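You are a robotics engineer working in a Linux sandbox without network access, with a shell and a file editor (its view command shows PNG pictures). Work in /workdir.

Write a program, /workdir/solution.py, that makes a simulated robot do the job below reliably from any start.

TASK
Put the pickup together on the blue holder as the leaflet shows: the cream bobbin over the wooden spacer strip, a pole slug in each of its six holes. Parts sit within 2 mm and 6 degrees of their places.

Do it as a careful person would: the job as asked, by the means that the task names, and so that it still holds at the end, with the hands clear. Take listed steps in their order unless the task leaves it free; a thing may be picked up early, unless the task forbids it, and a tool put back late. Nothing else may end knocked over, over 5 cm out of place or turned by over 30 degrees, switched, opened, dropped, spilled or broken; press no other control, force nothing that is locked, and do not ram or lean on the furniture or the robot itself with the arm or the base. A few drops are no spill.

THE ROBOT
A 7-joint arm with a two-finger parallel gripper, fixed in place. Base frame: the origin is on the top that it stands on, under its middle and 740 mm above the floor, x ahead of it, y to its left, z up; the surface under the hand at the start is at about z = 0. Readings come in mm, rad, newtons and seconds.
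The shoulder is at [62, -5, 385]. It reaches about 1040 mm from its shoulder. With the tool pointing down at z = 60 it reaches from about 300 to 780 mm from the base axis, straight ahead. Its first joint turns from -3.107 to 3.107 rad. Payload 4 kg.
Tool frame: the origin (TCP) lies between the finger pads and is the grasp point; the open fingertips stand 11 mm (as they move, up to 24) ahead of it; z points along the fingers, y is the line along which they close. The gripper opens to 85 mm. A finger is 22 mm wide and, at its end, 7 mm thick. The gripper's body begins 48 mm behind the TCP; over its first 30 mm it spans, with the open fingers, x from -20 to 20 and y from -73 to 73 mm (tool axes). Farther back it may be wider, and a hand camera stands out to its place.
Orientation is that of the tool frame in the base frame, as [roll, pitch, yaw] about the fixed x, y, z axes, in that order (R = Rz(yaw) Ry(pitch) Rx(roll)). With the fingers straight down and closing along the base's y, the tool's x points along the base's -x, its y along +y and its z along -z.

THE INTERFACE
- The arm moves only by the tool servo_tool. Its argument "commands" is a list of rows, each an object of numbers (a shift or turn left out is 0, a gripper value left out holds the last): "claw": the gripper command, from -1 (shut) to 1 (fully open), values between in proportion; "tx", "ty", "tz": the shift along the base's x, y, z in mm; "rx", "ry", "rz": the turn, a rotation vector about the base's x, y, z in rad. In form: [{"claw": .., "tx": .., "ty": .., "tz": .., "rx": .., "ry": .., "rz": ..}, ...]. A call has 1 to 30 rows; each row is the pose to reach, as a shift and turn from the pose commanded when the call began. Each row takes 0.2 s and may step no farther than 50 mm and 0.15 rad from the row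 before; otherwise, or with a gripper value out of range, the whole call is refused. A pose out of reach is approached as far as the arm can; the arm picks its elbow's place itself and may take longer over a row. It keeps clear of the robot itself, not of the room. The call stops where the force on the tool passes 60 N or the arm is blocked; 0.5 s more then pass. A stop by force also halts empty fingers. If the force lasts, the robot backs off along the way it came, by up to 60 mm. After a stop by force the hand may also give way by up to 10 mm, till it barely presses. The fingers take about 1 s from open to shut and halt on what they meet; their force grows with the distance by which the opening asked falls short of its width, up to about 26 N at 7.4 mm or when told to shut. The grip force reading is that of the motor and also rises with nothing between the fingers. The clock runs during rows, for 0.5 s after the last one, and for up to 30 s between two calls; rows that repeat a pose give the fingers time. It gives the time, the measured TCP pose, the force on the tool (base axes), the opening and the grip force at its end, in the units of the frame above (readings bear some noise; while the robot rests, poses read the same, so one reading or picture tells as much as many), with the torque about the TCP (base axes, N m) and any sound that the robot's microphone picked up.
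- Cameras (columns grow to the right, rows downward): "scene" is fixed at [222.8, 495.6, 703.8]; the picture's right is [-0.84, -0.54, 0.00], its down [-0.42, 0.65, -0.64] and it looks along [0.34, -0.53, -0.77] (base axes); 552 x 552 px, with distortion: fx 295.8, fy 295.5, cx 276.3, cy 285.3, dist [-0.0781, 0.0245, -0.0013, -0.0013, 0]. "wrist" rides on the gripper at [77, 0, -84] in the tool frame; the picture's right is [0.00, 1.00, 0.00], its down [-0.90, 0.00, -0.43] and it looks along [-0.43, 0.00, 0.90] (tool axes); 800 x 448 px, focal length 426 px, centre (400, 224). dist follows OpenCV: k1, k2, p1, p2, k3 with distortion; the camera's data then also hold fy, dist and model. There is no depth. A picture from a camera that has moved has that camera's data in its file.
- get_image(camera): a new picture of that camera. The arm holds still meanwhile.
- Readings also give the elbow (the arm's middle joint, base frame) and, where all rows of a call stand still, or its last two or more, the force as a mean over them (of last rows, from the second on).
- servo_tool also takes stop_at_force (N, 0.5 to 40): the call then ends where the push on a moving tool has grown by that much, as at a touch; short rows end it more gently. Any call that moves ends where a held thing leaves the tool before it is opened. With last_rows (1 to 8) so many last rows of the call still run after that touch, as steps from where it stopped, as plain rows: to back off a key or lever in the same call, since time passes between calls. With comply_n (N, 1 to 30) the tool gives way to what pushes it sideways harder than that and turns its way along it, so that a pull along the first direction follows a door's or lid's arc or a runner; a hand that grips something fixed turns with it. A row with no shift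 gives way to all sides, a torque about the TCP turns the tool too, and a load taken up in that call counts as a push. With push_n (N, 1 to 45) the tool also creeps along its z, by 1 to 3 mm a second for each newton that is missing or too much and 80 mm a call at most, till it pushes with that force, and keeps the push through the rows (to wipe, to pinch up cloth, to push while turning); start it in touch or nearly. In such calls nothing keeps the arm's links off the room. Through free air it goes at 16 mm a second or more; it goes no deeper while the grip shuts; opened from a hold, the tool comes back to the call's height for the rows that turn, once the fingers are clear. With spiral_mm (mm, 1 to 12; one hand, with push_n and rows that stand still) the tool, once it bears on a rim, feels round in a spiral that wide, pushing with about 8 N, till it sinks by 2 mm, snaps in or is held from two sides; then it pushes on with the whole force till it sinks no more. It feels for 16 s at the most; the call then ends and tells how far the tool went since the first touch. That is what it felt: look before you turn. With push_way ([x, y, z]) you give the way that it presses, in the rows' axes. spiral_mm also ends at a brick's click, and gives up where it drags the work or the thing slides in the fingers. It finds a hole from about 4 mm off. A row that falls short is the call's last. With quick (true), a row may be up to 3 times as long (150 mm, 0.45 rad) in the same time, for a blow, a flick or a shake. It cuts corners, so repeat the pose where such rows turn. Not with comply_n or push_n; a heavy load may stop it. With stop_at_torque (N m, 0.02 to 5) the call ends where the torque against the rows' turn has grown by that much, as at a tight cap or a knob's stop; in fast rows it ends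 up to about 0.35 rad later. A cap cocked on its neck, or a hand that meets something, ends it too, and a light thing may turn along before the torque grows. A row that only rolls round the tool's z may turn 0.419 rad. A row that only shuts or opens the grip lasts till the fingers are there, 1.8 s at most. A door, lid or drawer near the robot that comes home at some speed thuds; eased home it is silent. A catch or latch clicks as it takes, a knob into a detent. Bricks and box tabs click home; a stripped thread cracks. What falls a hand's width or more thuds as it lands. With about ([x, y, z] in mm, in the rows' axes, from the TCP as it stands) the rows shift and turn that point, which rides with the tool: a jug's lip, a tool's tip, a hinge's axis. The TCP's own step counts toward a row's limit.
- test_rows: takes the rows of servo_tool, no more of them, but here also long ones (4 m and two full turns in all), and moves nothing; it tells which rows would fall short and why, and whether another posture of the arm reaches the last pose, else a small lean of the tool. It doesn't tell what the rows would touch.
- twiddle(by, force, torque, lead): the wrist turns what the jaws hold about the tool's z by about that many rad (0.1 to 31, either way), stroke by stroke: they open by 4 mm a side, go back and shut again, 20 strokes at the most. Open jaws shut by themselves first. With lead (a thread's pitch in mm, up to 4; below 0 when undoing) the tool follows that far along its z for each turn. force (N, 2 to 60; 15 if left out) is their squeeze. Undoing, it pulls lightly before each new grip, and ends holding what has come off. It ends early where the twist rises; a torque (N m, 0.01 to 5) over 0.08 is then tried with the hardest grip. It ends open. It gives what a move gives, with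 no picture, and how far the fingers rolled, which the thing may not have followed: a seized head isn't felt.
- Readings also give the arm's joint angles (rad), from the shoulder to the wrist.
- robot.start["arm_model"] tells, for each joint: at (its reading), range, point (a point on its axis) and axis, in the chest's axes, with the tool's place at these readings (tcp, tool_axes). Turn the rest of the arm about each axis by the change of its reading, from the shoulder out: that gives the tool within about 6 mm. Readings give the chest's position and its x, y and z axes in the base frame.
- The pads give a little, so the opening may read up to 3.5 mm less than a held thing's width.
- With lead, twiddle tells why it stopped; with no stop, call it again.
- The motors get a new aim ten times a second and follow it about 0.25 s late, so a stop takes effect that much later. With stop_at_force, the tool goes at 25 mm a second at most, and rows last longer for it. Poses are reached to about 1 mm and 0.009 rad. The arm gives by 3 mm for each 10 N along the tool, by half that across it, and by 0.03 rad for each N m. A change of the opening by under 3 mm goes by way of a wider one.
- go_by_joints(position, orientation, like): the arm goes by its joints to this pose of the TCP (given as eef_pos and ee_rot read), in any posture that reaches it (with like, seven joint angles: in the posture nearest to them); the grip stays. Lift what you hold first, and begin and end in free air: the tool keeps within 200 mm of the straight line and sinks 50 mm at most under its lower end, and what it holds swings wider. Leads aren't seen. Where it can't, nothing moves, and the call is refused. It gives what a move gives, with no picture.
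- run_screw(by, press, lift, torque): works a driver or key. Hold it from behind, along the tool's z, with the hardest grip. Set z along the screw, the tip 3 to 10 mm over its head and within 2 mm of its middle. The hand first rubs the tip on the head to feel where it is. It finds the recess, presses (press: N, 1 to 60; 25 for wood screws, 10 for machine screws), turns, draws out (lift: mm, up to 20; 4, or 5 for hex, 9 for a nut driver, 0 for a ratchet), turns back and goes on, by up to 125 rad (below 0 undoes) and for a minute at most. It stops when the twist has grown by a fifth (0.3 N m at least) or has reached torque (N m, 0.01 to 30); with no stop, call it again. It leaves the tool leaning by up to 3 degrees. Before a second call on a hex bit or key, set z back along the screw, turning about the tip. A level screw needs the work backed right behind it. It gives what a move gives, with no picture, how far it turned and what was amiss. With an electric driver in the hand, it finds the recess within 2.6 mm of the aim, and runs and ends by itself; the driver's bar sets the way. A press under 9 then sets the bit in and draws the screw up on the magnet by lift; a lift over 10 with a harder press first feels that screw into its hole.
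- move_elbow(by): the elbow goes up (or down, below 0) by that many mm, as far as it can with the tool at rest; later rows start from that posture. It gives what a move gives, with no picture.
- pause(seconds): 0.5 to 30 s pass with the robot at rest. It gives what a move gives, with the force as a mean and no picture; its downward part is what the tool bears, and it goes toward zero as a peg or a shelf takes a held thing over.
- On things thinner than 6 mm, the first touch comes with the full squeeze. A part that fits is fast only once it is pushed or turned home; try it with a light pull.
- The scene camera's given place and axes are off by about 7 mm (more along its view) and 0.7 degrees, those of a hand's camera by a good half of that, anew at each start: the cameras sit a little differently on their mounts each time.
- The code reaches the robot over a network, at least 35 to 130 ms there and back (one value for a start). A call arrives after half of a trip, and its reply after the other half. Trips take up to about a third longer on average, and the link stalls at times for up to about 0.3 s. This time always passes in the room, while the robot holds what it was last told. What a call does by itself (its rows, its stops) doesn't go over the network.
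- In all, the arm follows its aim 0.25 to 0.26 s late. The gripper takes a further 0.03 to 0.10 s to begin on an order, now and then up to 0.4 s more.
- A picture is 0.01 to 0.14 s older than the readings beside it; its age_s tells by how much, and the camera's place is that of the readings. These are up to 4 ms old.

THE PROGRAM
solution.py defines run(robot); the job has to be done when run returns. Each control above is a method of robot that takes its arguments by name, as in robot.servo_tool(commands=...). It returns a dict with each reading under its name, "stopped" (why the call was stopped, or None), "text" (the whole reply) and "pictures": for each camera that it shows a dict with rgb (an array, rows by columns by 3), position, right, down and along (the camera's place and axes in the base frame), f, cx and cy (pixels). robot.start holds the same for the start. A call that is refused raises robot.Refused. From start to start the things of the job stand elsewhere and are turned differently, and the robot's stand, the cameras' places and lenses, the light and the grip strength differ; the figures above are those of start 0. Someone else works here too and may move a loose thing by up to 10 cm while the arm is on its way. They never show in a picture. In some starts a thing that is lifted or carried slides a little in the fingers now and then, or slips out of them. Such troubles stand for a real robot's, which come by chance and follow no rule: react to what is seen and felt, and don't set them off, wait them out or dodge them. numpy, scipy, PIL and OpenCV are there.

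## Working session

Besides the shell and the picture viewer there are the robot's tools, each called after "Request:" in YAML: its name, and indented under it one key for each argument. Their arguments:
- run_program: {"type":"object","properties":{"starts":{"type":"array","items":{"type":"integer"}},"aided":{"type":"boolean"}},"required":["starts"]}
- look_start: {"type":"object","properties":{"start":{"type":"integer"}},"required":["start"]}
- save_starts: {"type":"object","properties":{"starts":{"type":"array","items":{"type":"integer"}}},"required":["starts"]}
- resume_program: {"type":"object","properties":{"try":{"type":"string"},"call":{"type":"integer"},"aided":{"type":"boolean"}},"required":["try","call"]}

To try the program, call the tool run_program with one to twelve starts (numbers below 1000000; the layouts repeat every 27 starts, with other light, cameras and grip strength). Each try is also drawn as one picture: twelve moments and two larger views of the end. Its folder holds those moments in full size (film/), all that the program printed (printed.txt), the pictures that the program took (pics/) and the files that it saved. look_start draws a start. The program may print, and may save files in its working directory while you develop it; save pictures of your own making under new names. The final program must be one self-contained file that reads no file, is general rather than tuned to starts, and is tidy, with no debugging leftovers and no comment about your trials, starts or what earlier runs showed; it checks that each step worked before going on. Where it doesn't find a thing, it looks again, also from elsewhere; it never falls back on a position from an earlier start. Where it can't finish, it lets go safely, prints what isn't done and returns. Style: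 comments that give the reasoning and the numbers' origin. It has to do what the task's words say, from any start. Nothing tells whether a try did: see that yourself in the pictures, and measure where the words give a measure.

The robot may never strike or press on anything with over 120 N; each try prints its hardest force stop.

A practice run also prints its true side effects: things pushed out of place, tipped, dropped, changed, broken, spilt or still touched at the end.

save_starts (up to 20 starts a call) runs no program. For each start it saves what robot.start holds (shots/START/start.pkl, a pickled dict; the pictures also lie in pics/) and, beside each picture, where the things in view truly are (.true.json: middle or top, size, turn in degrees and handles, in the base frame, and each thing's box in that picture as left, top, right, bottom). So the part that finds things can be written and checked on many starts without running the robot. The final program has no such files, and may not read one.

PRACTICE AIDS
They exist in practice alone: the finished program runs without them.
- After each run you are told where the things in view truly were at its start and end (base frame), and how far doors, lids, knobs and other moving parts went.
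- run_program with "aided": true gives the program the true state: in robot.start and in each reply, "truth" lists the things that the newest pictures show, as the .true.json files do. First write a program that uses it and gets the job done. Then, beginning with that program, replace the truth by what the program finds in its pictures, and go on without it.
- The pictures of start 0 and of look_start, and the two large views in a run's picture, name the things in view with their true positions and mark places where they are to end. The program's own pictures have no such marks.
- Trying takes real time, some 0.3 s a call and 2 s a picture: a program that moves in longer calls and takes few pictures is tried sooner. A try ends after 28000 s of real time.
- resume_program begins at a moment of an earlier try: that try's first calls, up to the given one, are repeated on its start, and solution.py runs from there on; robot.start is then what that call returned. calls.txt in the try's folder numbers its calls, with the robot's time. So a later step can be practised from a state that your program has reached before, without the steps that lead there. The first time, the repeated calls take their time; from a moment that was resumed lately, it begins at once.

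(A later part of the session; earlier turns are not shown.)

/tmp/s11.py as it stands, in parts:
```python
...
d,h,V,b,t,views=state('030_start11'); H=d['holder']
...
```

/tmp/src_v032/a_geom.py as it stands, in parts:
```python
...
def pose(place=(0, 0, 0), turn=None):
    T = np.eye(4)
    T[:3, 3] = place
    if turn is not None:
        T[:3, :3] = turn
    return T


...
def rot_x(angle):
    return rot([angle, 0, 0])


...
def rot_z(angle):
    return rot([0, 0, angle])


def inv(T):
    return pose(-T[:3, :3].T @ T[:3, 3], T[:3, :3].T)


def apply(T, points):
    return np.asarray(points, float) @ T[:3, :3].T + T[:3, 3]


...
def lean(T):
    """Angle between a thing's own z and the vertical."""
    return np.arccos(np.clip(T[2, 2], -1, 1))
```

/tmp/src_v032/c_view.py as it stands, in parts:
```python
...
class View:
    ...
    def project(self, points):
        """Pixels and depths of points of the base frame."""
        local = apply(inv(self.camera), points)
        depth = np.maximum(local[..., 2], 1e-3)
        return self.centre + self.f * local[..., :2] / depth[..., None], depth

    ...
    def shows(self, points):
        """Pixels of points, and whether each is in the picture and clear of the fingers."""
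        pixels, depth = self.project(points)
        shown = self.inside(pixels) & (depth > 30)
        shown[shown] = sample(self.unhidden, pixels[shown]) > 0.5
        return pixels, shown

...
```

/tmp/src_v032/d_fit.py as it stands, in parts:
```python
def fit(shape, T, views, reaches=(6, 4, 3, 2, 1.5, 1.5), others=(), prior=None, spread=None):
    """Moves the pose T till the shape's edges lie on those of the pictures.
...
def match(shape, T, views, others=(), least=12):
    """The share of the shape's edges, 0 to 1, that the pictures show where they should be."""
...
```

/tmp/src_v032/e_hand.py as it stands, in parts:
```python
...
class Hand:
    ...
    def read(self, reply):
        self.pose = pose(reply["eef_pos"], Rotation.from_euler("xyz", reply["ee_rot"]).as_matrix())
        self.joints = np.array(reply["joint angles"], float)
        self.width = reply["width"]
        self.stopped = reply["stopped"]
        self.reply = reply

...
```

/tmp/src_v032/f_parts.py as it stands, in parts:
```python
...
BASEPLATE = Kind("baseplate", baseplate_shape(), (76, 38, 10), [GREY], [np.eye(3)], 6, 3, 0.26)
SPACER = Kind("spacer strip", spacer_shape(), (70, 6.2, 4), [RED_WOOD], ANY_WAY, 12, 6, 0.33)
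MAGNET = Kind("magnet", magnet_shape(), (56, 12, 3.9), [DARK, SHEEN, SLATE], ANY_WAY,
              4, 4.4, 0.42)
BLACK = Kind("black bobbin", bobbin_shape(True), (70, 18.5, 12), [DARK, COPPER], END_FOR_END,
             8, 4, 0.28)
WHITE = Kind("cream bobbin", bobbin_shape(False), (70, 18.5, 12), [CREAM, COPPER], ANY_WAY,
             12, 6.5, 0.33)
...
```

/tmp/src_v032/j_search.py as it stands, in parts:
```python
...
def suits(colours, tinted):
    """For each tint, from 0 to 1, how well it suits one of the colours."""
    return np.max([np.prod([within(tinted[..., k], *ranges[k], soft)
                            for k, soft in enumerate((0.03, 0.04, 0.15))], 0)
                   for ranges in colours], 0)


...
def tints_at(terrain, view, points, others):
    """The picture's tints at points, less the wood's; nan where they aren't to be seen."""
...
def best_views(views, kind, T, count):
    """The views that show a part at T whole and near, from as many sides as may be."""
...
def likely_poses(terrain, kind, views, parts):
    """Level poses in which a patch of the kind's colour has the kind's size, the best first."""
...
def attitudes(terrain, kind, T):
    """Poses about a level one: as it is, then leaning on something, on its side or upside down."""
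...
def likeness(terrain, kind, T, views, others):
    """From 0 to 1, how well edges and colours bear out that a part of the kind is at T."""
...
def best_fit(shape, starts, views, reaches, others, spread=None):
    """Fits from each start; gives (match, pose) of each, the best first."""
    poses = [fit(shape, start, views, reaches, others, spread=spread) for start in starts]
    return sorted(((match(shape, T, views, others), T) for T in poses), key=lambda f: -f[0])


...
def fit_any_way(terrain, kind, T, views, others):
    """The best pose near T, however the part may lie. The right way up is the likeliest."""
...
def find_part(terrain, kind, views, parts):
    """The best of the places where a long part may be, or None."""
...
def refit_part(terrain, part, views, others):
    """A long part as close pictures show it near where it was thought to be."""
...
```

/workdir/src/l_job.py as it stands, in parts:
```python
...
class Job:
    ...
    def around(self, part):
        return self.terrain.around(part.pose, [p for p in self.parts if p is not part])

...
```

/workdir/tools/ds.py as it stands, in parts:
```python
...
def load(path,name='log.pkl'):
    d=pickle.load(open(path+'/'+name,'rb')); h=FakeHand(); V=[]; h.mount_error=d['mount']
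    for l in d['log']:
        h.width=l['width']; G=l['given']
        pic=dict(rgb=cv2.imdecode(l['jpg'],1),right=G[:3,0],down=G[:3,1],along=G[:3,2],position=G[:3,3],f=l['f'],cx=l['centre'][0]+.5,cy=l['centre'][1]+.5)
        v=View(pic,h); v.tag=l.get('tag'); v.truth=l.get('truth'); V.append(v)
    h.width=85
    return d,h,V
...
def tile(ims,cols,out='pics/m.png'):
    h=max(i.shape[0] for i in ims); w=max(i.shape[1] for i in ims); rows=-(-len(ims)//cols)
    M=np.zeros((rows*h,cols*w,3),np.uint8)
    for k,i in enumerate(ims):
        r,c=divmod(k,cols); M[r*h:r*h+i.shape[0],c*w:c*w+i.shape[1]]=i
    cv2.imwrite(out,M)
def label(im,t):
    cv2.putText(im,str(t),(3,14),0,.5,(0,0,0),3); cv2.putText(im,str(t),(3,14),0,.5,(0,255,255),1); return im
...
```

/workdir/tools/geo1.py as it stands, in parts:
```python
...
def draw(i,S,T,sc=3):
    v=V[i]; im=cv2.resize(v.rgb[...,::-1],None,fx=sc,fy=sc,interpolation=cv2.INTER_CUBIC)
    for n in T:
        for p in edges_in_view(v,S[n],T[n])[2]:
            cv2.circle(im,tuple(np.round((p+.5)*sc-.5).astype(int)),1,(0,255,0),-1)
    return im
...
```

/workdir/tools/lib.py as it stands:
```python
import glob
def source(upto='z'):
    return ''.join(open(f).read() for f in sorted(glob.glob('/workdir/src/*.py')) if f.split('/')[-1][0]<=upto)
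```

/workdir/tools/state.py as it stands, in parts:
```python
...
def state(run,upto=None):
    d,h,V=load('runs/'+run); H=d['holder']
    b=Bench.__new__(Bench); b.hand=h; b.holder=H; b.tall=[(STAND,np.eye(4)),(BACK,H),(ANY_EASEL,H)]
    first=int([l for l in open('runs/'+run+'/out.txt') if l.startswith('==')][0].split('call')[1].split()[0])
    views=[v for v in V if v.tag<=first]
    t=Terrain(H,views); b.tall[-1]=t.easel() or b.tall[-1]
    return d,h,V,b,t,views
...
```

```bash
cd /workdir; cat tools/ds.py tools/see.py tools/state.py tools/margins.py; ls tools
```

```text
import sys,pickle,time,glob,os
sys.path.insert(0,'/workdir/tools')
from lib import source
exec(source())
np.set_printoptions(precision=2,suppress=True,linewidth=200)
class FakeHand:
    def __init__(s): s.mount_error=np.eye(4); s.width=85; s.spin=0; s.pose=pose([450,200,200],POINT_DOWN)
def load(path,name='log.pkl'):
    d=pickle.load(open(path+'/'+name,'rb')); h=FakeHand(); V=[]; h.mount_error=d['mount']
    for l in d['log']:
        h.width=l['width']; G=l['given']
        pic=dict(rgb=cv2.imdecode(l['jpg'],1),right=G[:3,0],down=G[:3,1],along=G[:3,2],position=G[:3,3],f=l['f'],cx=l['centre'][0]+.5,cy=l['centre'][1]+.5)
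        v=View(pic,h); v.tag=l.get('tag'); v.truth=l.get('truth'); V.append(v)
    h.width=85
    return d,h,V
def draw(view,things,box=None,scale=3,others=()):
    im=cv2.resize(view.rgb[...,::-1],None,fx=scale,fy=scale,interpolation=cv2.INTER_CUBIC)
    for k,(shape,T) in enumerate(things):
        _,_,px,_,_=edges_in_view(view,shape,T,others)
        for p in px: cv2.circle(im,tuple(np.round(((p+.5)*scale-.5)*16).astype(int).tolist()),16,[(0,0,255),(0,255,0),(255,0,255),(255,255,0)][k%4],-1,cv2.LINE_AA,4)
    if box is not None:
        c,(w,h)=box; x,y=int((c[0]-w/2)*scale),int((c[1]-h/2)*scale); im=cv2.copyMakeBorder(im,900*scale,900*scale,900*scale,900*scale,cv2.BORDER_CONSTANT)
        x=int(np.clip(x,-900*scale,1200*scale)); y=int(np.clip(y,-900*scale,900*scale))
        im=im[y+900*scale:y+900*scale+h*scale,x+900*scale:x+900*scale+w*scale].copy()
    return im
def tile(ims,cols,out='pics/m.png'):
    h=max(i.shape[0] for i in ims); w=max(i.shape[1] for i in ims); rows=-(-len(ims)//cols)
    M=np.zeros((rows*h,cols*w,3),np.uint8)
    for k,i in enumerate(ims):
        r,c=divmod(k,cols); M[r*h:r*h+i.shape[0],c*w:c*w+i.shape[1]]=i
    cv2.imwrite(out,M)
def label(im,t):
    cv2.putText(im,str(t),(3,14),0,.5,(0,0,0),3); cv2.putText(im,str(t),(3,14),0,.5,(0,255,255),1); return im
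SH={'pickup baseplate':(baseplate_shape(),22),'spacer strip':(spacer_shape(),4),'bar magnet':(magnet_shape(),4),'black bobbin':(bobbin_shape(True),12),'cream bobbin':(bobbin_shape(False),12),'pole slug':(slug_shape(),14)}
def first_truth(d):
    out=[]
    for t in d['truth']:
        if t['name'] in SH and not any(o['name']==t['name'] and (t['name']!='pole slug' or np.linalg.norm(np.subtract(o['centre'],t['centre']))<4 or sum(q['name']=='pole slug' for q in out)>=6) for o in out): out.append(t)
    return out
# see.py run tag tag ... [w h scale]: crops round the fingertips (closed) or the holder/whole (open)
exec(open('/workdir/tools/ds.py').read())
def near(V,tag): return min(V,key=lambda v:abs(v.tag-tag))
def show(run,tags,box=(260,200),scale=1,at=None,cols=4,things=lambda v:[]):
    d,h,V=load('runs/'+run); ims=[]
    for t in tags:
        v=near(V,t); p=apply(v.tool,[0,0,30]) if at is None else (apply(d['holder'],[0,0,35]) if isinstance(at,str) else np.array(at,float))
        ims.append(label(draw(v,things(v),(v.project(p)[0],box),scale),f'{run[-2:]} {v.tag}'))
    return ims
# state.py: rebuild a Job-like state offline from a log
exec(open('/workdir/tools/ds.py').read())
import resource
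def state(run,upto=None):
    d,h,V=load('runs/'+run); H=d['holder']
    b=Bench.__new__(Bench); b.hand=h; b.holder=H; b.tall=[(STAND,np.eye(4)),(BACK,H),(ANY_EASEL,H)]
    first=int([l for l in open('runs/'+run+'/out.txt') if l.startswith('==')][0].split('call')[1].split()[0])
    views=[v for v in V if v.tag<=first]
    t=Terrain(H,views); b.tall[-1]=t.easel() or b.tall[-1]
    return d,h,V,b,t,views
def built(H):
    P=H@pose([0,0,HOLDER_TOP]); parts=[Part(BASEPLATE,P,1),Part(SPACER,P@pose([0,PIN_Y,PLATE_TOP]),1),Part(BLACK,P@pose([0,-PIN_Y,PLATE_TOP+4]),1),Part(WHITE,P@pose([0,PIN_Y,PLATE_TOP+4]),1)]
    for p in parts: p.seated=True
    return parts
import re,glob,sys,collections,numpy as np
S=collections.defaultdict(list)
for f in sorted(glob.glob('/workdir/runs/*/out.txt')):
    run=f.split('/')[-2]
    if run[:3]<sys.argv[1]: continue
    for l in open(f):
        m=re.match(r'  refit (.*?) ([\d.]+)>([\d.]+) moved .* lean (\S+) T:\[(.*?)\] tilt (\d+)',l)
        if m:
            e=np.linalg.norm([float(x) for x in m[5].split()]); k=m[1]+(' lying' if 'slug' in m[1] and float(m[4])>45 else '')
            if float(m[3])<1: S[k,e<4].append((float(m[3]),run[1:3]+'s'+run[9:]))
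for (k,ok),v in sorted(S.items()):
    v=sorted(v,reverse=not ok); print(k,'TRUE' if ok else 'false',len(v),'med',np.median([x for x,_ in v]),' '.join(f'{x}({r})' for x,r in v[:8]))
dataset_run.py
det.py
det2.py
dev_run.py
devlib.py
ds.py
ed.py
ends.py
geo0.py
geo1.py
lg.sh
lib.py
margins.py
mk.sh
montage.py
phys1.py
see.py
slug_run.py
spy.py
state.py
steer_run.py
survey_run.py
t_run.py
undef.py
```

```bash
cd /workdir && python3 tools/margins.py 029; cat > /tmp/v1.py <<'E'
exec(open('/workdir/tools/see.py').read())
ims=[]
for run,name,lo,hi in (('033_start125','cream bobbin',237,344),('033_start119','pickup baseplate',77,193),('033_start123','bar magnet',135,243)):
    d,h,V=load('runs/'+run)
    W=[v for v in V if lo<=v.tag<=hi]
    c=[np.array(t['centre']) for v in W for t in v.truth if t['name']==name][-1]
    W=[v for v in W if v.shows(c[None])[1][0]]
    W=sorted(W,key=lambda v:np.linalg.norm(v.eye-c))[:5]
    print(run,c,[v.tag for v in W])
    for v in W: ims.append(label(draw(v,[],(v.project(c)[0],(150,130)),2),f'{run[-3:]} {v.tag}'))
tile(ims,5)
E
python3 /tmp/v1.py
```

```text
baseplate false 6 med 0.07500000000000001 0.09(33s119) 0.08(29s2) 0.08(29s2) 0.07(33s119) 0.07(33s119) 0.04(30s20)
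baseplate TRUE 105 med 0.56 0.3(29s12) 0.31(29s11) 0.37(33s119) 0.38(30s20) 0.38(33s121) 0.39(31s23) 0.4(30s20) 0.4(33s118)
black bobbin false 3 med 0.03 0.07(33s122) 0.03(30s16) 0.01(30s21)
black bobbin TRUE 94 med 0.62 0.37(32s113) 0.41(32s109) 0.41(33s122) 0.43(29s7) 0.46(33s121) 0.47(29s11) 0.48(33s120) 0.49(33s122)
cream bobbin false 2 med 0.1 0.1(33s125) 0.1(33s125)
cream bobbin TRUE 91 med 0.67 0.27(30s11) 0.28(33s125) 0.31(33s125) 0.37(30s11) 0.39(33s125) 0.4(29s11) 0.44(30s11) 0.48(32s113)
magnet false 10 med 0.09000000000000001 0.53(33s123) 0.24(33s123) 0.17(33s123) 0.15(33s123) 0.14(33s119) 0.04(32s114) 0.02(32s113) 0.01(30s20)
magnet TRUE 104 med 0.65 0.46(32s112) 0.48(29s4) 0.48(30s4) 0.49(29s4) 0.49(31s23) 0.51(32s115) 0.51(32s116) 0.52(29s7)
pole slug false 40 med 0.0 0.08(29s4) 0.0(33s122) 0.0(32s114) 0.0(32s112) 0.0(32s110) 0.0(31s26) 0.0(31s25) 0.0(31s20)
pole slug TRUE 290 med 0.59 0.24(30s23) 0.26(30s23) 0.32(29s4) 0.33(33s122) 0.34(29s7) 0.34(29s7) 0.35(29s7) 0.35(32s113)
pole slug lying false 9 med 0.04 0.33(29s11) 0.21(33s122) 0.15(29s11) 0.09(29s11) 0.04(33s122) 0.0(31s26) 0.0(30s4) 0.0(29s2)
pole slug lying TRUE 54 med 0.57 0.2(29s11) 0.2(29s4) 0.2(29s4) 0.21(29s4) 0.26(30s4) 0.28(31s26) 0.31(30s4) 0.34(30s26)
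spacer strip TRUE 89 med 0.72 0.39(30s11) 0.44(29s7) 0.45(32s113) 0.46(30s26) 0.47(32s109) 0.49(33s120) 0.51(30s11) 0.53(29s7)
033_start125 [395.  38.  11.] [283, 276, 281, 301, 299]
033_start119 [607. 401.  22.] [80, 94, 171, 191, 118]
033_start123 [519. 490.   6.] [182, 172, 239, 174, 237]
```

View /workdir/pics/m.png

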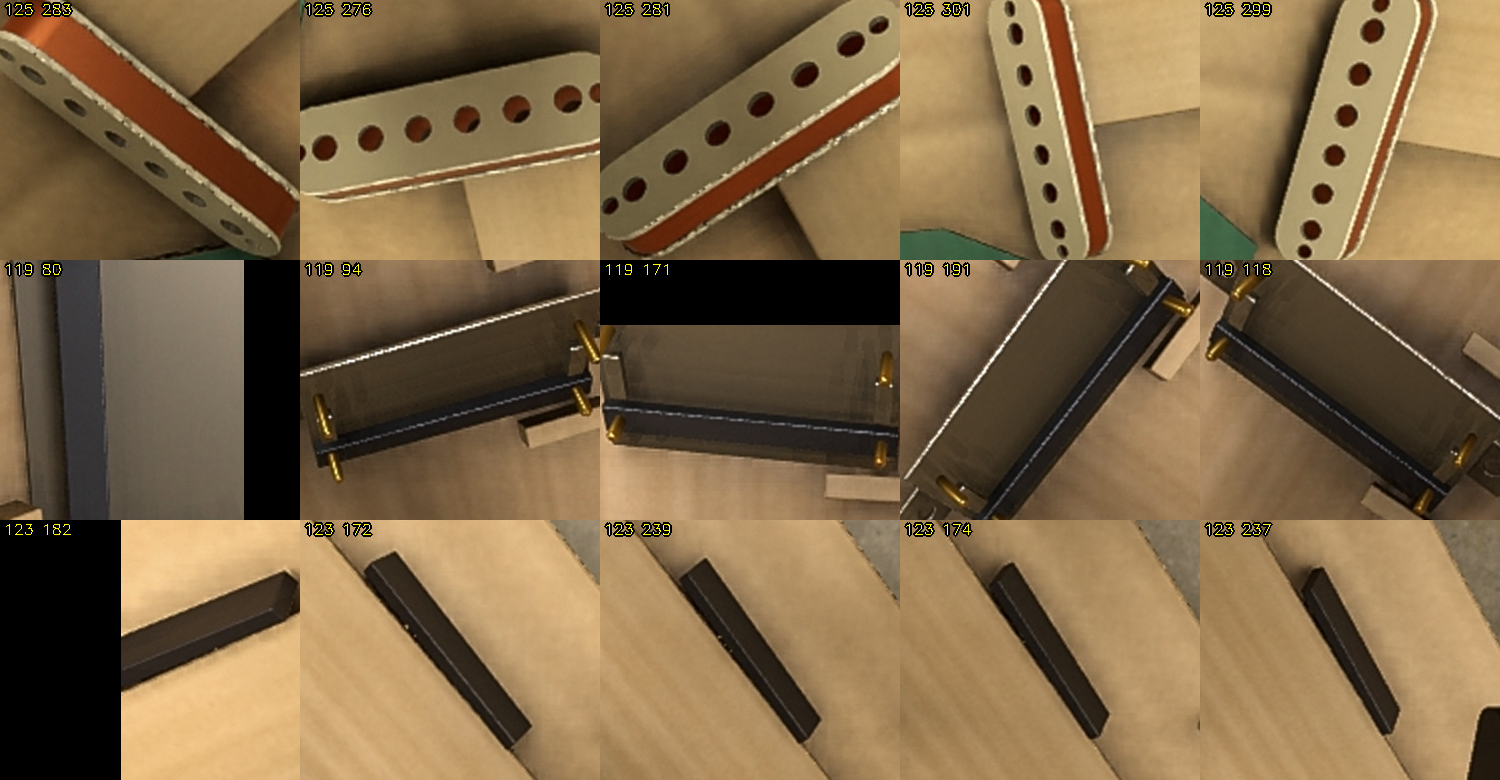

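```bash
cd /workdir && cat > /tmp/v2.py <<'E'
exec(open('/workdir/tools/state.py').read())
for run,name,kind,lo,hi,ghi in (('033_start125','cream bobbin',WHITE,237,344,0),('033_start119','pickup baseplate',BASEPLATE,77,193,0),('033_start123','bar magnet',MAGNET,135,243,0)):
    d,h,V,b,t,views=state(run)
    W=[v for v in V if lo<=v.tag<=hi]
    tr=[x for v in W for x in v.truth if x['name']==name][-1]; print(tr)
    c=np.array(tr['centre'])
    T=pose(c-[0,0,6],rot_z(np.radians(tr['yaw'])))
    near=best_views(W,kind,T,5); others=t.around(T,[])
    T=fit_any_way(t,kind,T,near,others)
    print(run,'found',apply(T,kind.middle),'lean',np.degrees(lean(T)),'match',match(kind.shape,T,near,others,1.5*kind.size[0]),'like',likeness(t,kind,T,near,others))
    pts=apply(T,kind.middle+kind.size*np.array([(x,y,z) for x in np.linspace(-.4,.4,11) for y in (-.3,.3) for z in (0,.4)]))
    for v in near:
        ti=tints_at(t,v,pts,others); print(v.tag,np.nanpercentile(ti,[15,50,85],axis=0).T.round(2).tolist(),'suits',np.nanmean(suits(kind.tints,ti)).round(2))
    t0=time.time()
    for P in likely_poses(t,kind,W,[]): print('  cand',P[:3,3].round(),np.linalg.norm(P[:2,3]-c[:2]).round())
E
python3 /tmp/v2.py; sed -n 1,60p tools/det2.py
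```

```text
{'name': 'cream bobbin', 'centre': [395.0, 38.0, 11.0], 'size': [72.0, 18.0, 12.0], 'yaw': 48.0, 'tilt': 41, 'foot_top_z': [0.0, 21.0]}
033_start125 found [394.85  37.68  10.61] lean 40.34005122260984 match 0.7304150295397952 like 0.3537624587116332
283 [[-0.07, -0.05, 0.57], [-0.08, -0.02, 0.38], [-1.03, -0.31, 0.04]] suits 0.54
276 [[-0.06, -0.04, -0.03], [-0.02, -0.01, 0.0], [-0.27, -0.19, -0.04]] suits 0.0
281 [[-0.05, -0.03, -0.01], [-0.09, 0.01, 0.03], [-0.43, -0.34, -0.01]] suits 0.13
247 [[-0.06, -0.04, 0.48], [-0.04, -0.01, 0.29], [-0.5, -0.24, 0.07]] suits 0.34
272 [[-0.06, -0.05, 0.39], [-0.05, -0.03, 0.23], [-0.79, 0.03, 0.04]] suits 0.41
  cand [400.  35.   9.] 6.0
  cand [ 744. -331.    0.] 508.0
  cand [ 881. -202.    0.] 542.0
  cand [ 792. -244.    0.] 486.0
  cand [ 742. -296.    0.] 482.0
  cand [ 770. -265.    0.] 482.0
  cand [ 779. -367.    0.] 558.0
  cand [ 810. -222.    0.] 490.0
{'name': 'pickup baseplate', 'centre': [607.0, 401.0, 22.0], 'size': [95.0, 38.0, 22.0], 'yaw': -92.0, 'tilt': 34, 'foot_top_z': [2.0, 41.0]}
033_start119 found [610.76 401.31  17.16] lean 35.05544608195745 match 0.6065603245922545 like 0.35867609109375787
94 [[-0.17, -0.01, 0.01], [-0.29, 0.03, 0.06], [-1.35, -0.76, -0.69]] suits 0.01
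90 [[-0.16, -0.02, 0.0], [-0.3, 0.01, 0.04], [-1.18, -0.72, -0.67]] suits 0.41
125 [[-0.1, -0.07, -0.05], [-0.29, -0.08, -0.06], [-1.33, -0.9, -0.66]] suits 0.36
118 [[-0.14, -0.03, -0.01], [-0.29, -0.02, 0.05], [-1.38, -0.77, -0.6]] suits 0.24
127 [[-0.16, -0.11, -0.09], [-0.33, -0.18, -0.14], [-0.91, -0.61, -0.23]] suits 0.93
  cand [776. 483.   0.] 188.0
  cand [756. 463.   0.] 162.0
  cand [756. 347.   0.] 158.0
  cand [776. 327.   0.] 184.0
  cand [188. 457.   0.] 423.0
  cand [476. 471.   9.] 149.0
  cand [810. 484.   0.] 219.0
  cand [756. 433.   0.] 153.0
{'name': 'bar magnet', 'centre': [519.0, 490.0, 6.0], 'size': [56.0, 12.0, 4.0], 'yaw': -2.0, 'tilt': 60, 'foot_top_z': [0.0, 12.0]}
033_start123 found [519.24 488.11   1.35] lean 14.485971960262061 match 0.7254058835682599 like 0.23963679136944813
172 [[-0.01, -0.0, 0.06], [-0.1, -0.08, -0.0], [-1.55, -1.25, -1.18]] suits 0.0
237 [[-0.01, -0.0, 0.09], [-0.09, -0.08, 0.12], [-1.31, -1.28, -1.25]] suits 0.01
165 [[-0.04, -0.03, -0.01], [-0.22, -0.2, -0.18], [-1.11, -1.05, -1.0]] suits 0.75
167 [[-0.01, 0.0, 0.01], [-0.1, -0.09, -0.08], [-0.53, -0.5, -0.47]] suits 0.0
239 [[0.0, 0.01, 0.12], [-0.1, -0.08, 0.1], [-1.4, -1.37, -1.33]] suits 0.0
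  cand [518. 167.   0.] 323.0
  cand [520. 211.   0.] 279.0
  cand [304. 311.   9.] 280.0
  cand [520. 487.   9.] 3.0
  cand [736. 449.   0.] 221.0
  cand [332. 319.   9.] 254.0
  cand [458. 403.  25.] 106.0
  cand [488. 403.  25.] 93.0
exec(open('/workdir/tools/ds.py').read())
K={'pickup baseplate':BASEPLATE,'black bobbin':BLACK,'cream bobbin':WHITE,'spacer strip':SPACER,'bar magnet':MAGNET}
def long_parts(s,T,V):
    f=f'runs/{s}/parts.pkl'
    if not os.path.exists(f):
        parts=[]
        for k in K.values(): parts+=[p for p in [find_part(T,k,V,parts)] if p]
        pickle.dump([(p.kind.name,p.pose,p.score) for p in parts],open(f,'wb'))
    return [Part([k for k in K.values() if k.name==n][0],P,sc) for n,P,sc in pickle.load(open(f,'rb'))]
if __name__=='__main__':
  for s in sys.argv[1:]:
    d,h,V=load(f'runs/{s}'); V=[v for v in V if v.width>80][:27]
    T=Terrain(d['holder'],V); parts=long_parts(s,T,V); tr=[t for t in first_truth(d) if 'slug' in t['name']]; t0=time.time()
    S=find_slugs(T,V,parts); out=[]; hit=set()
    for p in S[:11]:
        e=[np.linalg.norm(p.middle-t['centre']) for t in tr]; j=int(np.argmin(e)); L='L' if abs(p.pose[2,2])<.7 else ''
        if e[j]<3: hit.add(j); out.append(f'+{L}{p.score:.2f}')
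        else: out.append(f'X{L}{p.score:.2f}{apply(inv(d["holder"]),p.middle).round().astype(int).tolist()}'.replace(' ',''))
    print(s,f'{time.time()-t0:.0f}s',' '.join(out),'MISSED',[(apply(inv(d['holder']),t['centre']).round(),t['tilt']) for j,t in enumerate(tr) if j not in hit],flush=True)
```

```bash
cd /workdir && cat > /tmp/v3.py <<'E'
exec(open('/workdir/tools/state.py').read())
run,name,kind,lo,hi=('033_start123','bar magnet',MAGNET,135,243)
d,h,V,b,t,views=state(run)
ims=[]
for label_,W in (('first',views),('search',[v for v in V if lo<=v.tag<=hi]),('close',[v for v in V if 335<=v.tag<=350][-3:])):
    c=np.array([519,490,6.]); T0=pose(c-[0,0,2],rot_z(np.radians(-2)))
    near=best_views(W,kind,T0,5); others=t.around(T0,[])
    print(label_,[v.tag for v in near])
    for roll in (1.05,-1.05):
        R=T0[:3,:3]@rot_x(roll); s,T=best_fit(kind.shape,[pose(c-R@kind.middle,R)],near,(4,3,2,1.5,1.5),others)[0]
        print('  roll',roll,round(s,2),apply(T,kind.middle),np.degrees(lean(T)).round(),'like',round(likeness(t,kind,T,near,others),2))
    T=fit_any_way(t,kind,T0,near,others); print('  any',round(match(kind.shape,T,near,others),2),apply(T,kind.middle),np.degrees(lean(T)).round(),'like',round(likeness(t,kind,T,near,others),2))
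    for start in attitudes(t,kind,T0):
        s1=fit(kind.shape,start,near[:3],(9,7,5),others,spread=[10,10,2,.005,.005,.5]); s,T=best_fit(kind.shape,[s1],near[:3],(5,3,2),others)[0]
        print('     ',np.degrees(lean(start)).round(),apply(start,kind.middle)[2].round(1),'->',round(s,2),np.degrees(lean(T)).round(),apply(T,kind.middle))
E
python3 /tmp/v3.py; sed -n 46,60p runs/033_start123/out.txt
```

```text
first [51, 14, 44, 53, 55]
  roll 1.05 0.5 [519.34 488.73   3.08] 38.0 like 0.22
  roll -1.05 0.7 [519.26 489.89   6.24] 58.0 like 0.48
  any 0.72 [519.29 488.09  -1.03] 19.0 like 0.05
      0.0 2.0 -> 0.59 31.0 [519.34 488.29   2.8 ]
      0.0 10.5 -> 0.58 28.0 [519.34 488.46   6.86]
      9.0 6.1 -> 0.54 8.0 [519.02 488.35   2.57]
      9.0 14.6 -> 0.27 35.0 [519.21 490.97  10.15]
      9.0 6.1 -> 0.57 16.0 [519.37 488.23   2.31]
      9.0 14.2 -> 0.27 25.0 [519.28 489.85  11.77]
      26.0 4.4 -> 0.6 14.0 [519.37 488.05   3.31]
      26.0 12.9 -> 0.39 51.0 [519.27 490.22  12.73]
      26.0 4.4 -> 0.58 28.0 [519.37 488.49   6.82]
      26.0 8.5 -> 0.42 30.0 [519.35 488.59   7.12]
      52.0 5.9 -> 0.57 32.0 [519.37 488.39   2.76]
      52.0 12.6 -> 0.38 53.0 [519.25 490.21  11.85]
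      52.0 6.5 -> 0.66 57.0 [519.24 489.87   6.16]
      90.0 6.0 -> 0.58 101.0 [519.17 491.12   2.34]
      90.0 6.0 -> 0.58 79.0 [519.19 491.12   2.32]
      180.0 2.0 -> 0.59 149.0 [519.32 488.21   2.98]
      180.0 10.5 -> 0.33 141.0 [519.38 490.1    6.99]
search [172, 237, 165, 239, 167]
  roll 1.05 0.37 [519.46 489.17   5.08] 45.0 like 0.11
  roll -1.05 0.71 [519.43 489.76   5.97] 59.0 like 0.39
  any 0.71 [519.4  488.42   0.6 ] 31.0 like 0.11
      0.0 2.0 -> 0.83 18.0 [519.18 488.18   1.52]
      0.0 10.5 -> 0.37 38.0 [519.44 490.51   7.51]
      9.0 6.1 -> 0.7 3.0 [518.86 488.41   1.36]
      9.0 14.6 -> 0.23 34.0 [519.87 489.39   8.87]
      9.0 6.1 -> 0.83 17.0 [519.29 488.17   1.46]
      9.0 14.2 -> 0.21 38.0 [519.27 489.87   8.58]
      26.0 4.4 -> 0.84 30.0 [519.19 488.34   0.83]
      26.0 12.9 -> 0.44 51.0 [519.37 490.05  12.03]
      26.0 4.4 -> 0.6 47.0 [519.29 489.01   5.19]
      26.0 8.5 -> 0.51 48.0 [519.31 489.12   5.28]
      52.0 5.9 -> 0.78 35.0 [519.24 488.47   0.37]
      52.0 12.6 -> 0.38 53.0 [519.26 489.87  11.61]
      52.0 6.5 -> 0.72 58.0 [519.34 489.7    6.01]
      90.0 6.0 -> 0.52 102.0 [519.25 491.12   2.14]
      90.0 6.0 -> 0.52 78.0 [519.24 491.12   2.13]
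      180.0 2.0 -> 0.83 161.0 [519.19 488.18   1.55]
      180.0 10.5 -> 0.37 143.0 [519.43 490.61   7.65]
close [347, 349, 345]
  roll 1.05 0.19 [519.03 489.47   6.88] 55.0 like 0.12
  roll -1.05 0.65 [519.29 489.93   6.38] 59.0 like 0.6
  any 0.79 [519.46 488.35   3.58] 19.0 like 0.42
      0.0 2.0 -> 0.79 19.0 [519.45 488.35   3.58]
      0.0 10.5 -> 0.42 10.0 [519.41 491.     8.35]
      9.0 6.1 -> 0.76 20.0 [519.46 488.38   3.68]
      9.0 14.6 -> 0.22 10.0 [519.55 491.21  12.29]
      9.0 6.1 -> 0.43 11.0 [519.57 488.59   4.3 ]
      9.0 14.2 -> 0.26 12.0 [519.38 491.43  10.57]
      26.0 4.4 -> 0.64 20.0 [519.29 488.36   2.16]
      26.0 12.9 -> 0.35 13.0 [519.38 491.57   9.71]
      26.0 4.4 -> 0.6 32.0 [519.49 488.71   4.43]
      26.0 8.5 -> 0.35 27.0 [519.15 491.     7.96]
      52.0 5.9 -> 0.48 40.0 [519.41 489.     0.55]
      52.0 12.6 -> 0.36 52.0 [519.15 490.11  13.15]
      52.0 6.5 -> 0.55 56.0 [519.24 489.93   6.23]
      90.0 6.0 -> 0.31 94.0 [519.56 490.52   4.59]
      90.0 6.0 -> 0.3 86.0 [519.54 490.51   4.58]
      180.0 2.0 -> 0.79 161.0 [519.46 488.35   3.59]
      180.0 10.5 -> 0.42 169.0 [519.38 491.01   8.36]
  search 28 [(array([519., 488.,   2.]), np.float64(0.32))]
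  refit magnet 0.32>0.53 moved [ 0.1 -0.2  0.2] lean 19.7 T:[-0.3  1.7  3.8] tilt 60
  plan cost 5.64 goal 3 w 55.9 open 64.9 tip [  0.  -11.9   0.4] lift 1.0 lean 16
  sighted 0.44 [-0.24 -0.07 -0.07] tool off [  4.23   0.4  -10.16]
  sighted 0.39 [0.15 0.09 0.04] tool off [-0.65  0.29  1.85]
  shut 55.9 [-0.2, 0.0, 0.4]
  grip 55.9 for 55.9
  in hand 0.30 [-0.04  0.59 -1.73] [-5.4 -0.4 -0.2] | 0.51 [-0.04  0.59 -1.73] [-5.4 -0.4 -0.2] T:[ 3.6  0.  -5. ] tilt 79
  in hand 0.54 [ 0.01  0.09 -0.05] [-0.1 -0.  -0.1] | 0.56 [ 0.05  0.09 -0.08] [-0.9 -0.2 -0.4] T:[ 3.7 -0.  -4.4] tilt 85
  put (0, 0) [-0.03 -0.77  2.92] True lift 1.0 [-0.2, 0.4, 0.1]
== magnet call 368 t 453
  refit magnet 0.53>0.24 moved [ 0.2 -6.2 -2.1] lean 75.2 T:[0.3 0.6 8.1] tilt 90
  search 6 [(array([568., 438.,  15.]), np.float64(0.57))]
  refit magnet 0.57>0.62 moved [-0.1 -0.9 -0.2] lean 90.0 T:[-0.3  0.2  0.5] tilt 90
  plan cost 7.18 goal 4.5 w 55.9 open 64.9 tip [0.  0.7 1.6] lift 3.9 lean 25
```

```bash
cd /workdir && cat tools/lib.py; ls -d runs/03*/log.pkl | wc -l; grep -c "search" runs/03*/out.txt | grep -v ":0"; grep -h -E "^(baseplate|magnet|black|cream|spacer).*wasn't found" -l runs/03*/out.txt
```

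```text
import glob
def source(upto='z'):
    return ''.join(open(f).read() for f in sorted(glob.glob('/workdir/src/*.py')) if f.split('/')[-1][0]<=upto)
34
runs/030_start11/out.txt:4
runs/030_start16/out.txt:1
runs/030_start17/out.txt:2
runs/030_start20/out.txt:2
runs/030_start21/out.txt:1
runs/030_start23/out.txt:2
runs/030_start4/out.txt:2
runs/031_start17/out.txt:1
runs/031_start26/out.txt:1
runs/031_start38/out.txt:1
runs/032_start112/out.txt:1
runs/032_start113/out.txt:1
runs/032_start114/out.txt:1
runs/033_start119/out.txt:7
runs/033_start122/out.txt:3
runs/033_start123/out.txt:7
runs/033_start125/out.txt:7
runs/030_start11/out.txt
runs/033_start119/out.txt
runs/033_start123/out.txt
runs/033_start125/out.txt
```

```bash
cd /workdir && cat > tools/lib.py <<'E'
import glob,os
def source(upto='z'):
    return ''.join(open(f).read() for f in sorted(glob.glob(os.environ.get('SRC','/workdir/src')+'/*.py')) if f.split('/')[-1][0]<=upto)
E
cat > tools/evalp.py <<'E'
# evalp.py runs... : long parts on logged surveys; prints true score/error, best false score, close refit
exec(open('/workdir/tools/state.py').read())
import re
cv2.setNumThreads(1)
K=[('pickup baseplate',BASEPLATE,11),('black bobbin',BLACK,6.5),('cream bobbin',WHITE,6),('spacer strip',SPACER,2),('bar magnet',MAGNET,2)]
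def err(p,tr,z):
    e=np.linalg.norm(apply(p.pose,[0,0,z])-tr['centre']); a=np.degrees(lean(p.pose))
    return e,min(abs(a-tr['tilt']),abs(180-a-tr['tilt']))
def truth(W,name,last=False):
    L=[x for v in W for x in v.truth if x['name']==name]
    return L[-1 if last else 0] if L else None
for run in sys.argv[1:]:
    d,h,V,b,t,views=state(run); txt=open(f'runs/{run}/out.txt').read()
    marks=[(m[0],int(m[1])) for m in re.findall(r'== (.*?) call (\d+)',txt)]
    parts=[]; t0=time.time(); found={}
    for name,kind,z in K:
        p=find_part(t,kind,views,parts); found[name]=p
        if p: parts.append(p)
    for name,kind,z in K:
        p=found[name]; tr=truth(views,name); line=f'{run} {kind.name:13s} tilt {tr["tilt"] if tr else -1:3d} '
        if p is None or tr is None: print(line,'NONE' if p is None else 'notruth',flush=True); continue
        e,a=err(p,tr,z); line+=f'{"ok " if e<6 else "BAD"} {p.score:.2f} e {e:.1f} a {a:.0f}'
        if e<6:
            f=find_part(t,kind,views,parts); line+=f' | false {f.score if f else 0:.2f}'
            if f: line+=str(apply(inv(t.holder),f.middle).round().astype(int).tolist()).replace(' ','')
            c=[n for k,n in marks if k==kind.name][0]; W=[v for v in V if v.tag>c][:3]; tr2=truth(W,name)
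            if tr2 and np.linalg.norm(np.subtract(tr2['centre'],tr['centre']))<2 and all(np.linalg.norm(v.eye-p.middle)<240 for v in W):
                q=refit_part(t,p,W,t.around(p.pose,[o for o in parts if o is not p and o.kind is BLACK and kind is MAGNET or o is not p and o.kind is WHITE]))
                e,a=err(q,tr2,z); line+=f' | close {q.score:.2f} e {e:.1f} a {a:.0f}'
        print(line,flush=True)
    print(run,'time',round(time.time()-t0),flush=True)
E
cp -r src /tmp/src_v033
R=$(ls -d runs/03*/log.pkl | cut -d/ -f2); echo $R > /tmp/runs.txt
(export SRC=/tmp/src_v033 OMP_NUM_THREADS=1 OPENBLAS_NUM_THREADS=1; echo $R | xargs -n 4 -P 2 python3 tools/evalp.py > /tmp/eval_old.txt 2>&1 &) ; sleep 100; cat /tmp/eval_old.txt
```

```text
030_start20 baseplate     tilt   6 ok  0.65 e 0.7 a 0 | false 0.00 | close 0.67 e 0.4 a 1
030_start20 black bobbin  tilt   0 ok  0.70 e 0.3 a 1 | false 0.00 | close 0.69 e 0.5 a 0
030_start11 baseplate     tilt   0 ok  0.54 e 0.5 a 0 | false 0.00 | close 0.54 e 0.6 a 0
030_start20 cream bobbin  tilt   0 ok  0.70 e 0.2 a 2 | false 0.00 | close 0.50 e 0.3 a 0
030_start20 spacer strip  tilt   0 ok  0.67 e 0.4 a 1 | false 0.00 | close 0.69 e 0.7 a 0
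030_start20 magnet        tilt   0 ok  0.77 e 0.6 a 8 | false 0.31[-340,70,-5] | close 0.76 e 0.5 a 0
030_start20 time 54
030_start11 black bobbin  tilt   0 ok  0.53 e 0.4 a 2 | false 0.00 | close 0.60 e 0.5 a 0
030_start11 cream bobbin  tilt   0 ok  0.57 e 0.7 a 2 | false 0.00
030_start11 spacer strip  tilt   0 ok  0.56 e 0.8 a 1 | false 0.00 | close 0.45 e 0.5 a 0
030_start11 magnet        tilt   0 ok  0.69 e 0.4 a 9 | false 0.00 | close 0.65 e 0.1 a 0
030_start11 time 68
030_start21 baseplate     tilt   0 ok  0.71 e 0.8 a 1 | false 0.00 | close 0.68 e 0.8 a 0
030_start21 black bobbin  tilt   0 ok  0.71 e 0.7 a 1 | false 0.00 | close 0.63 e 0.6 a 0
```

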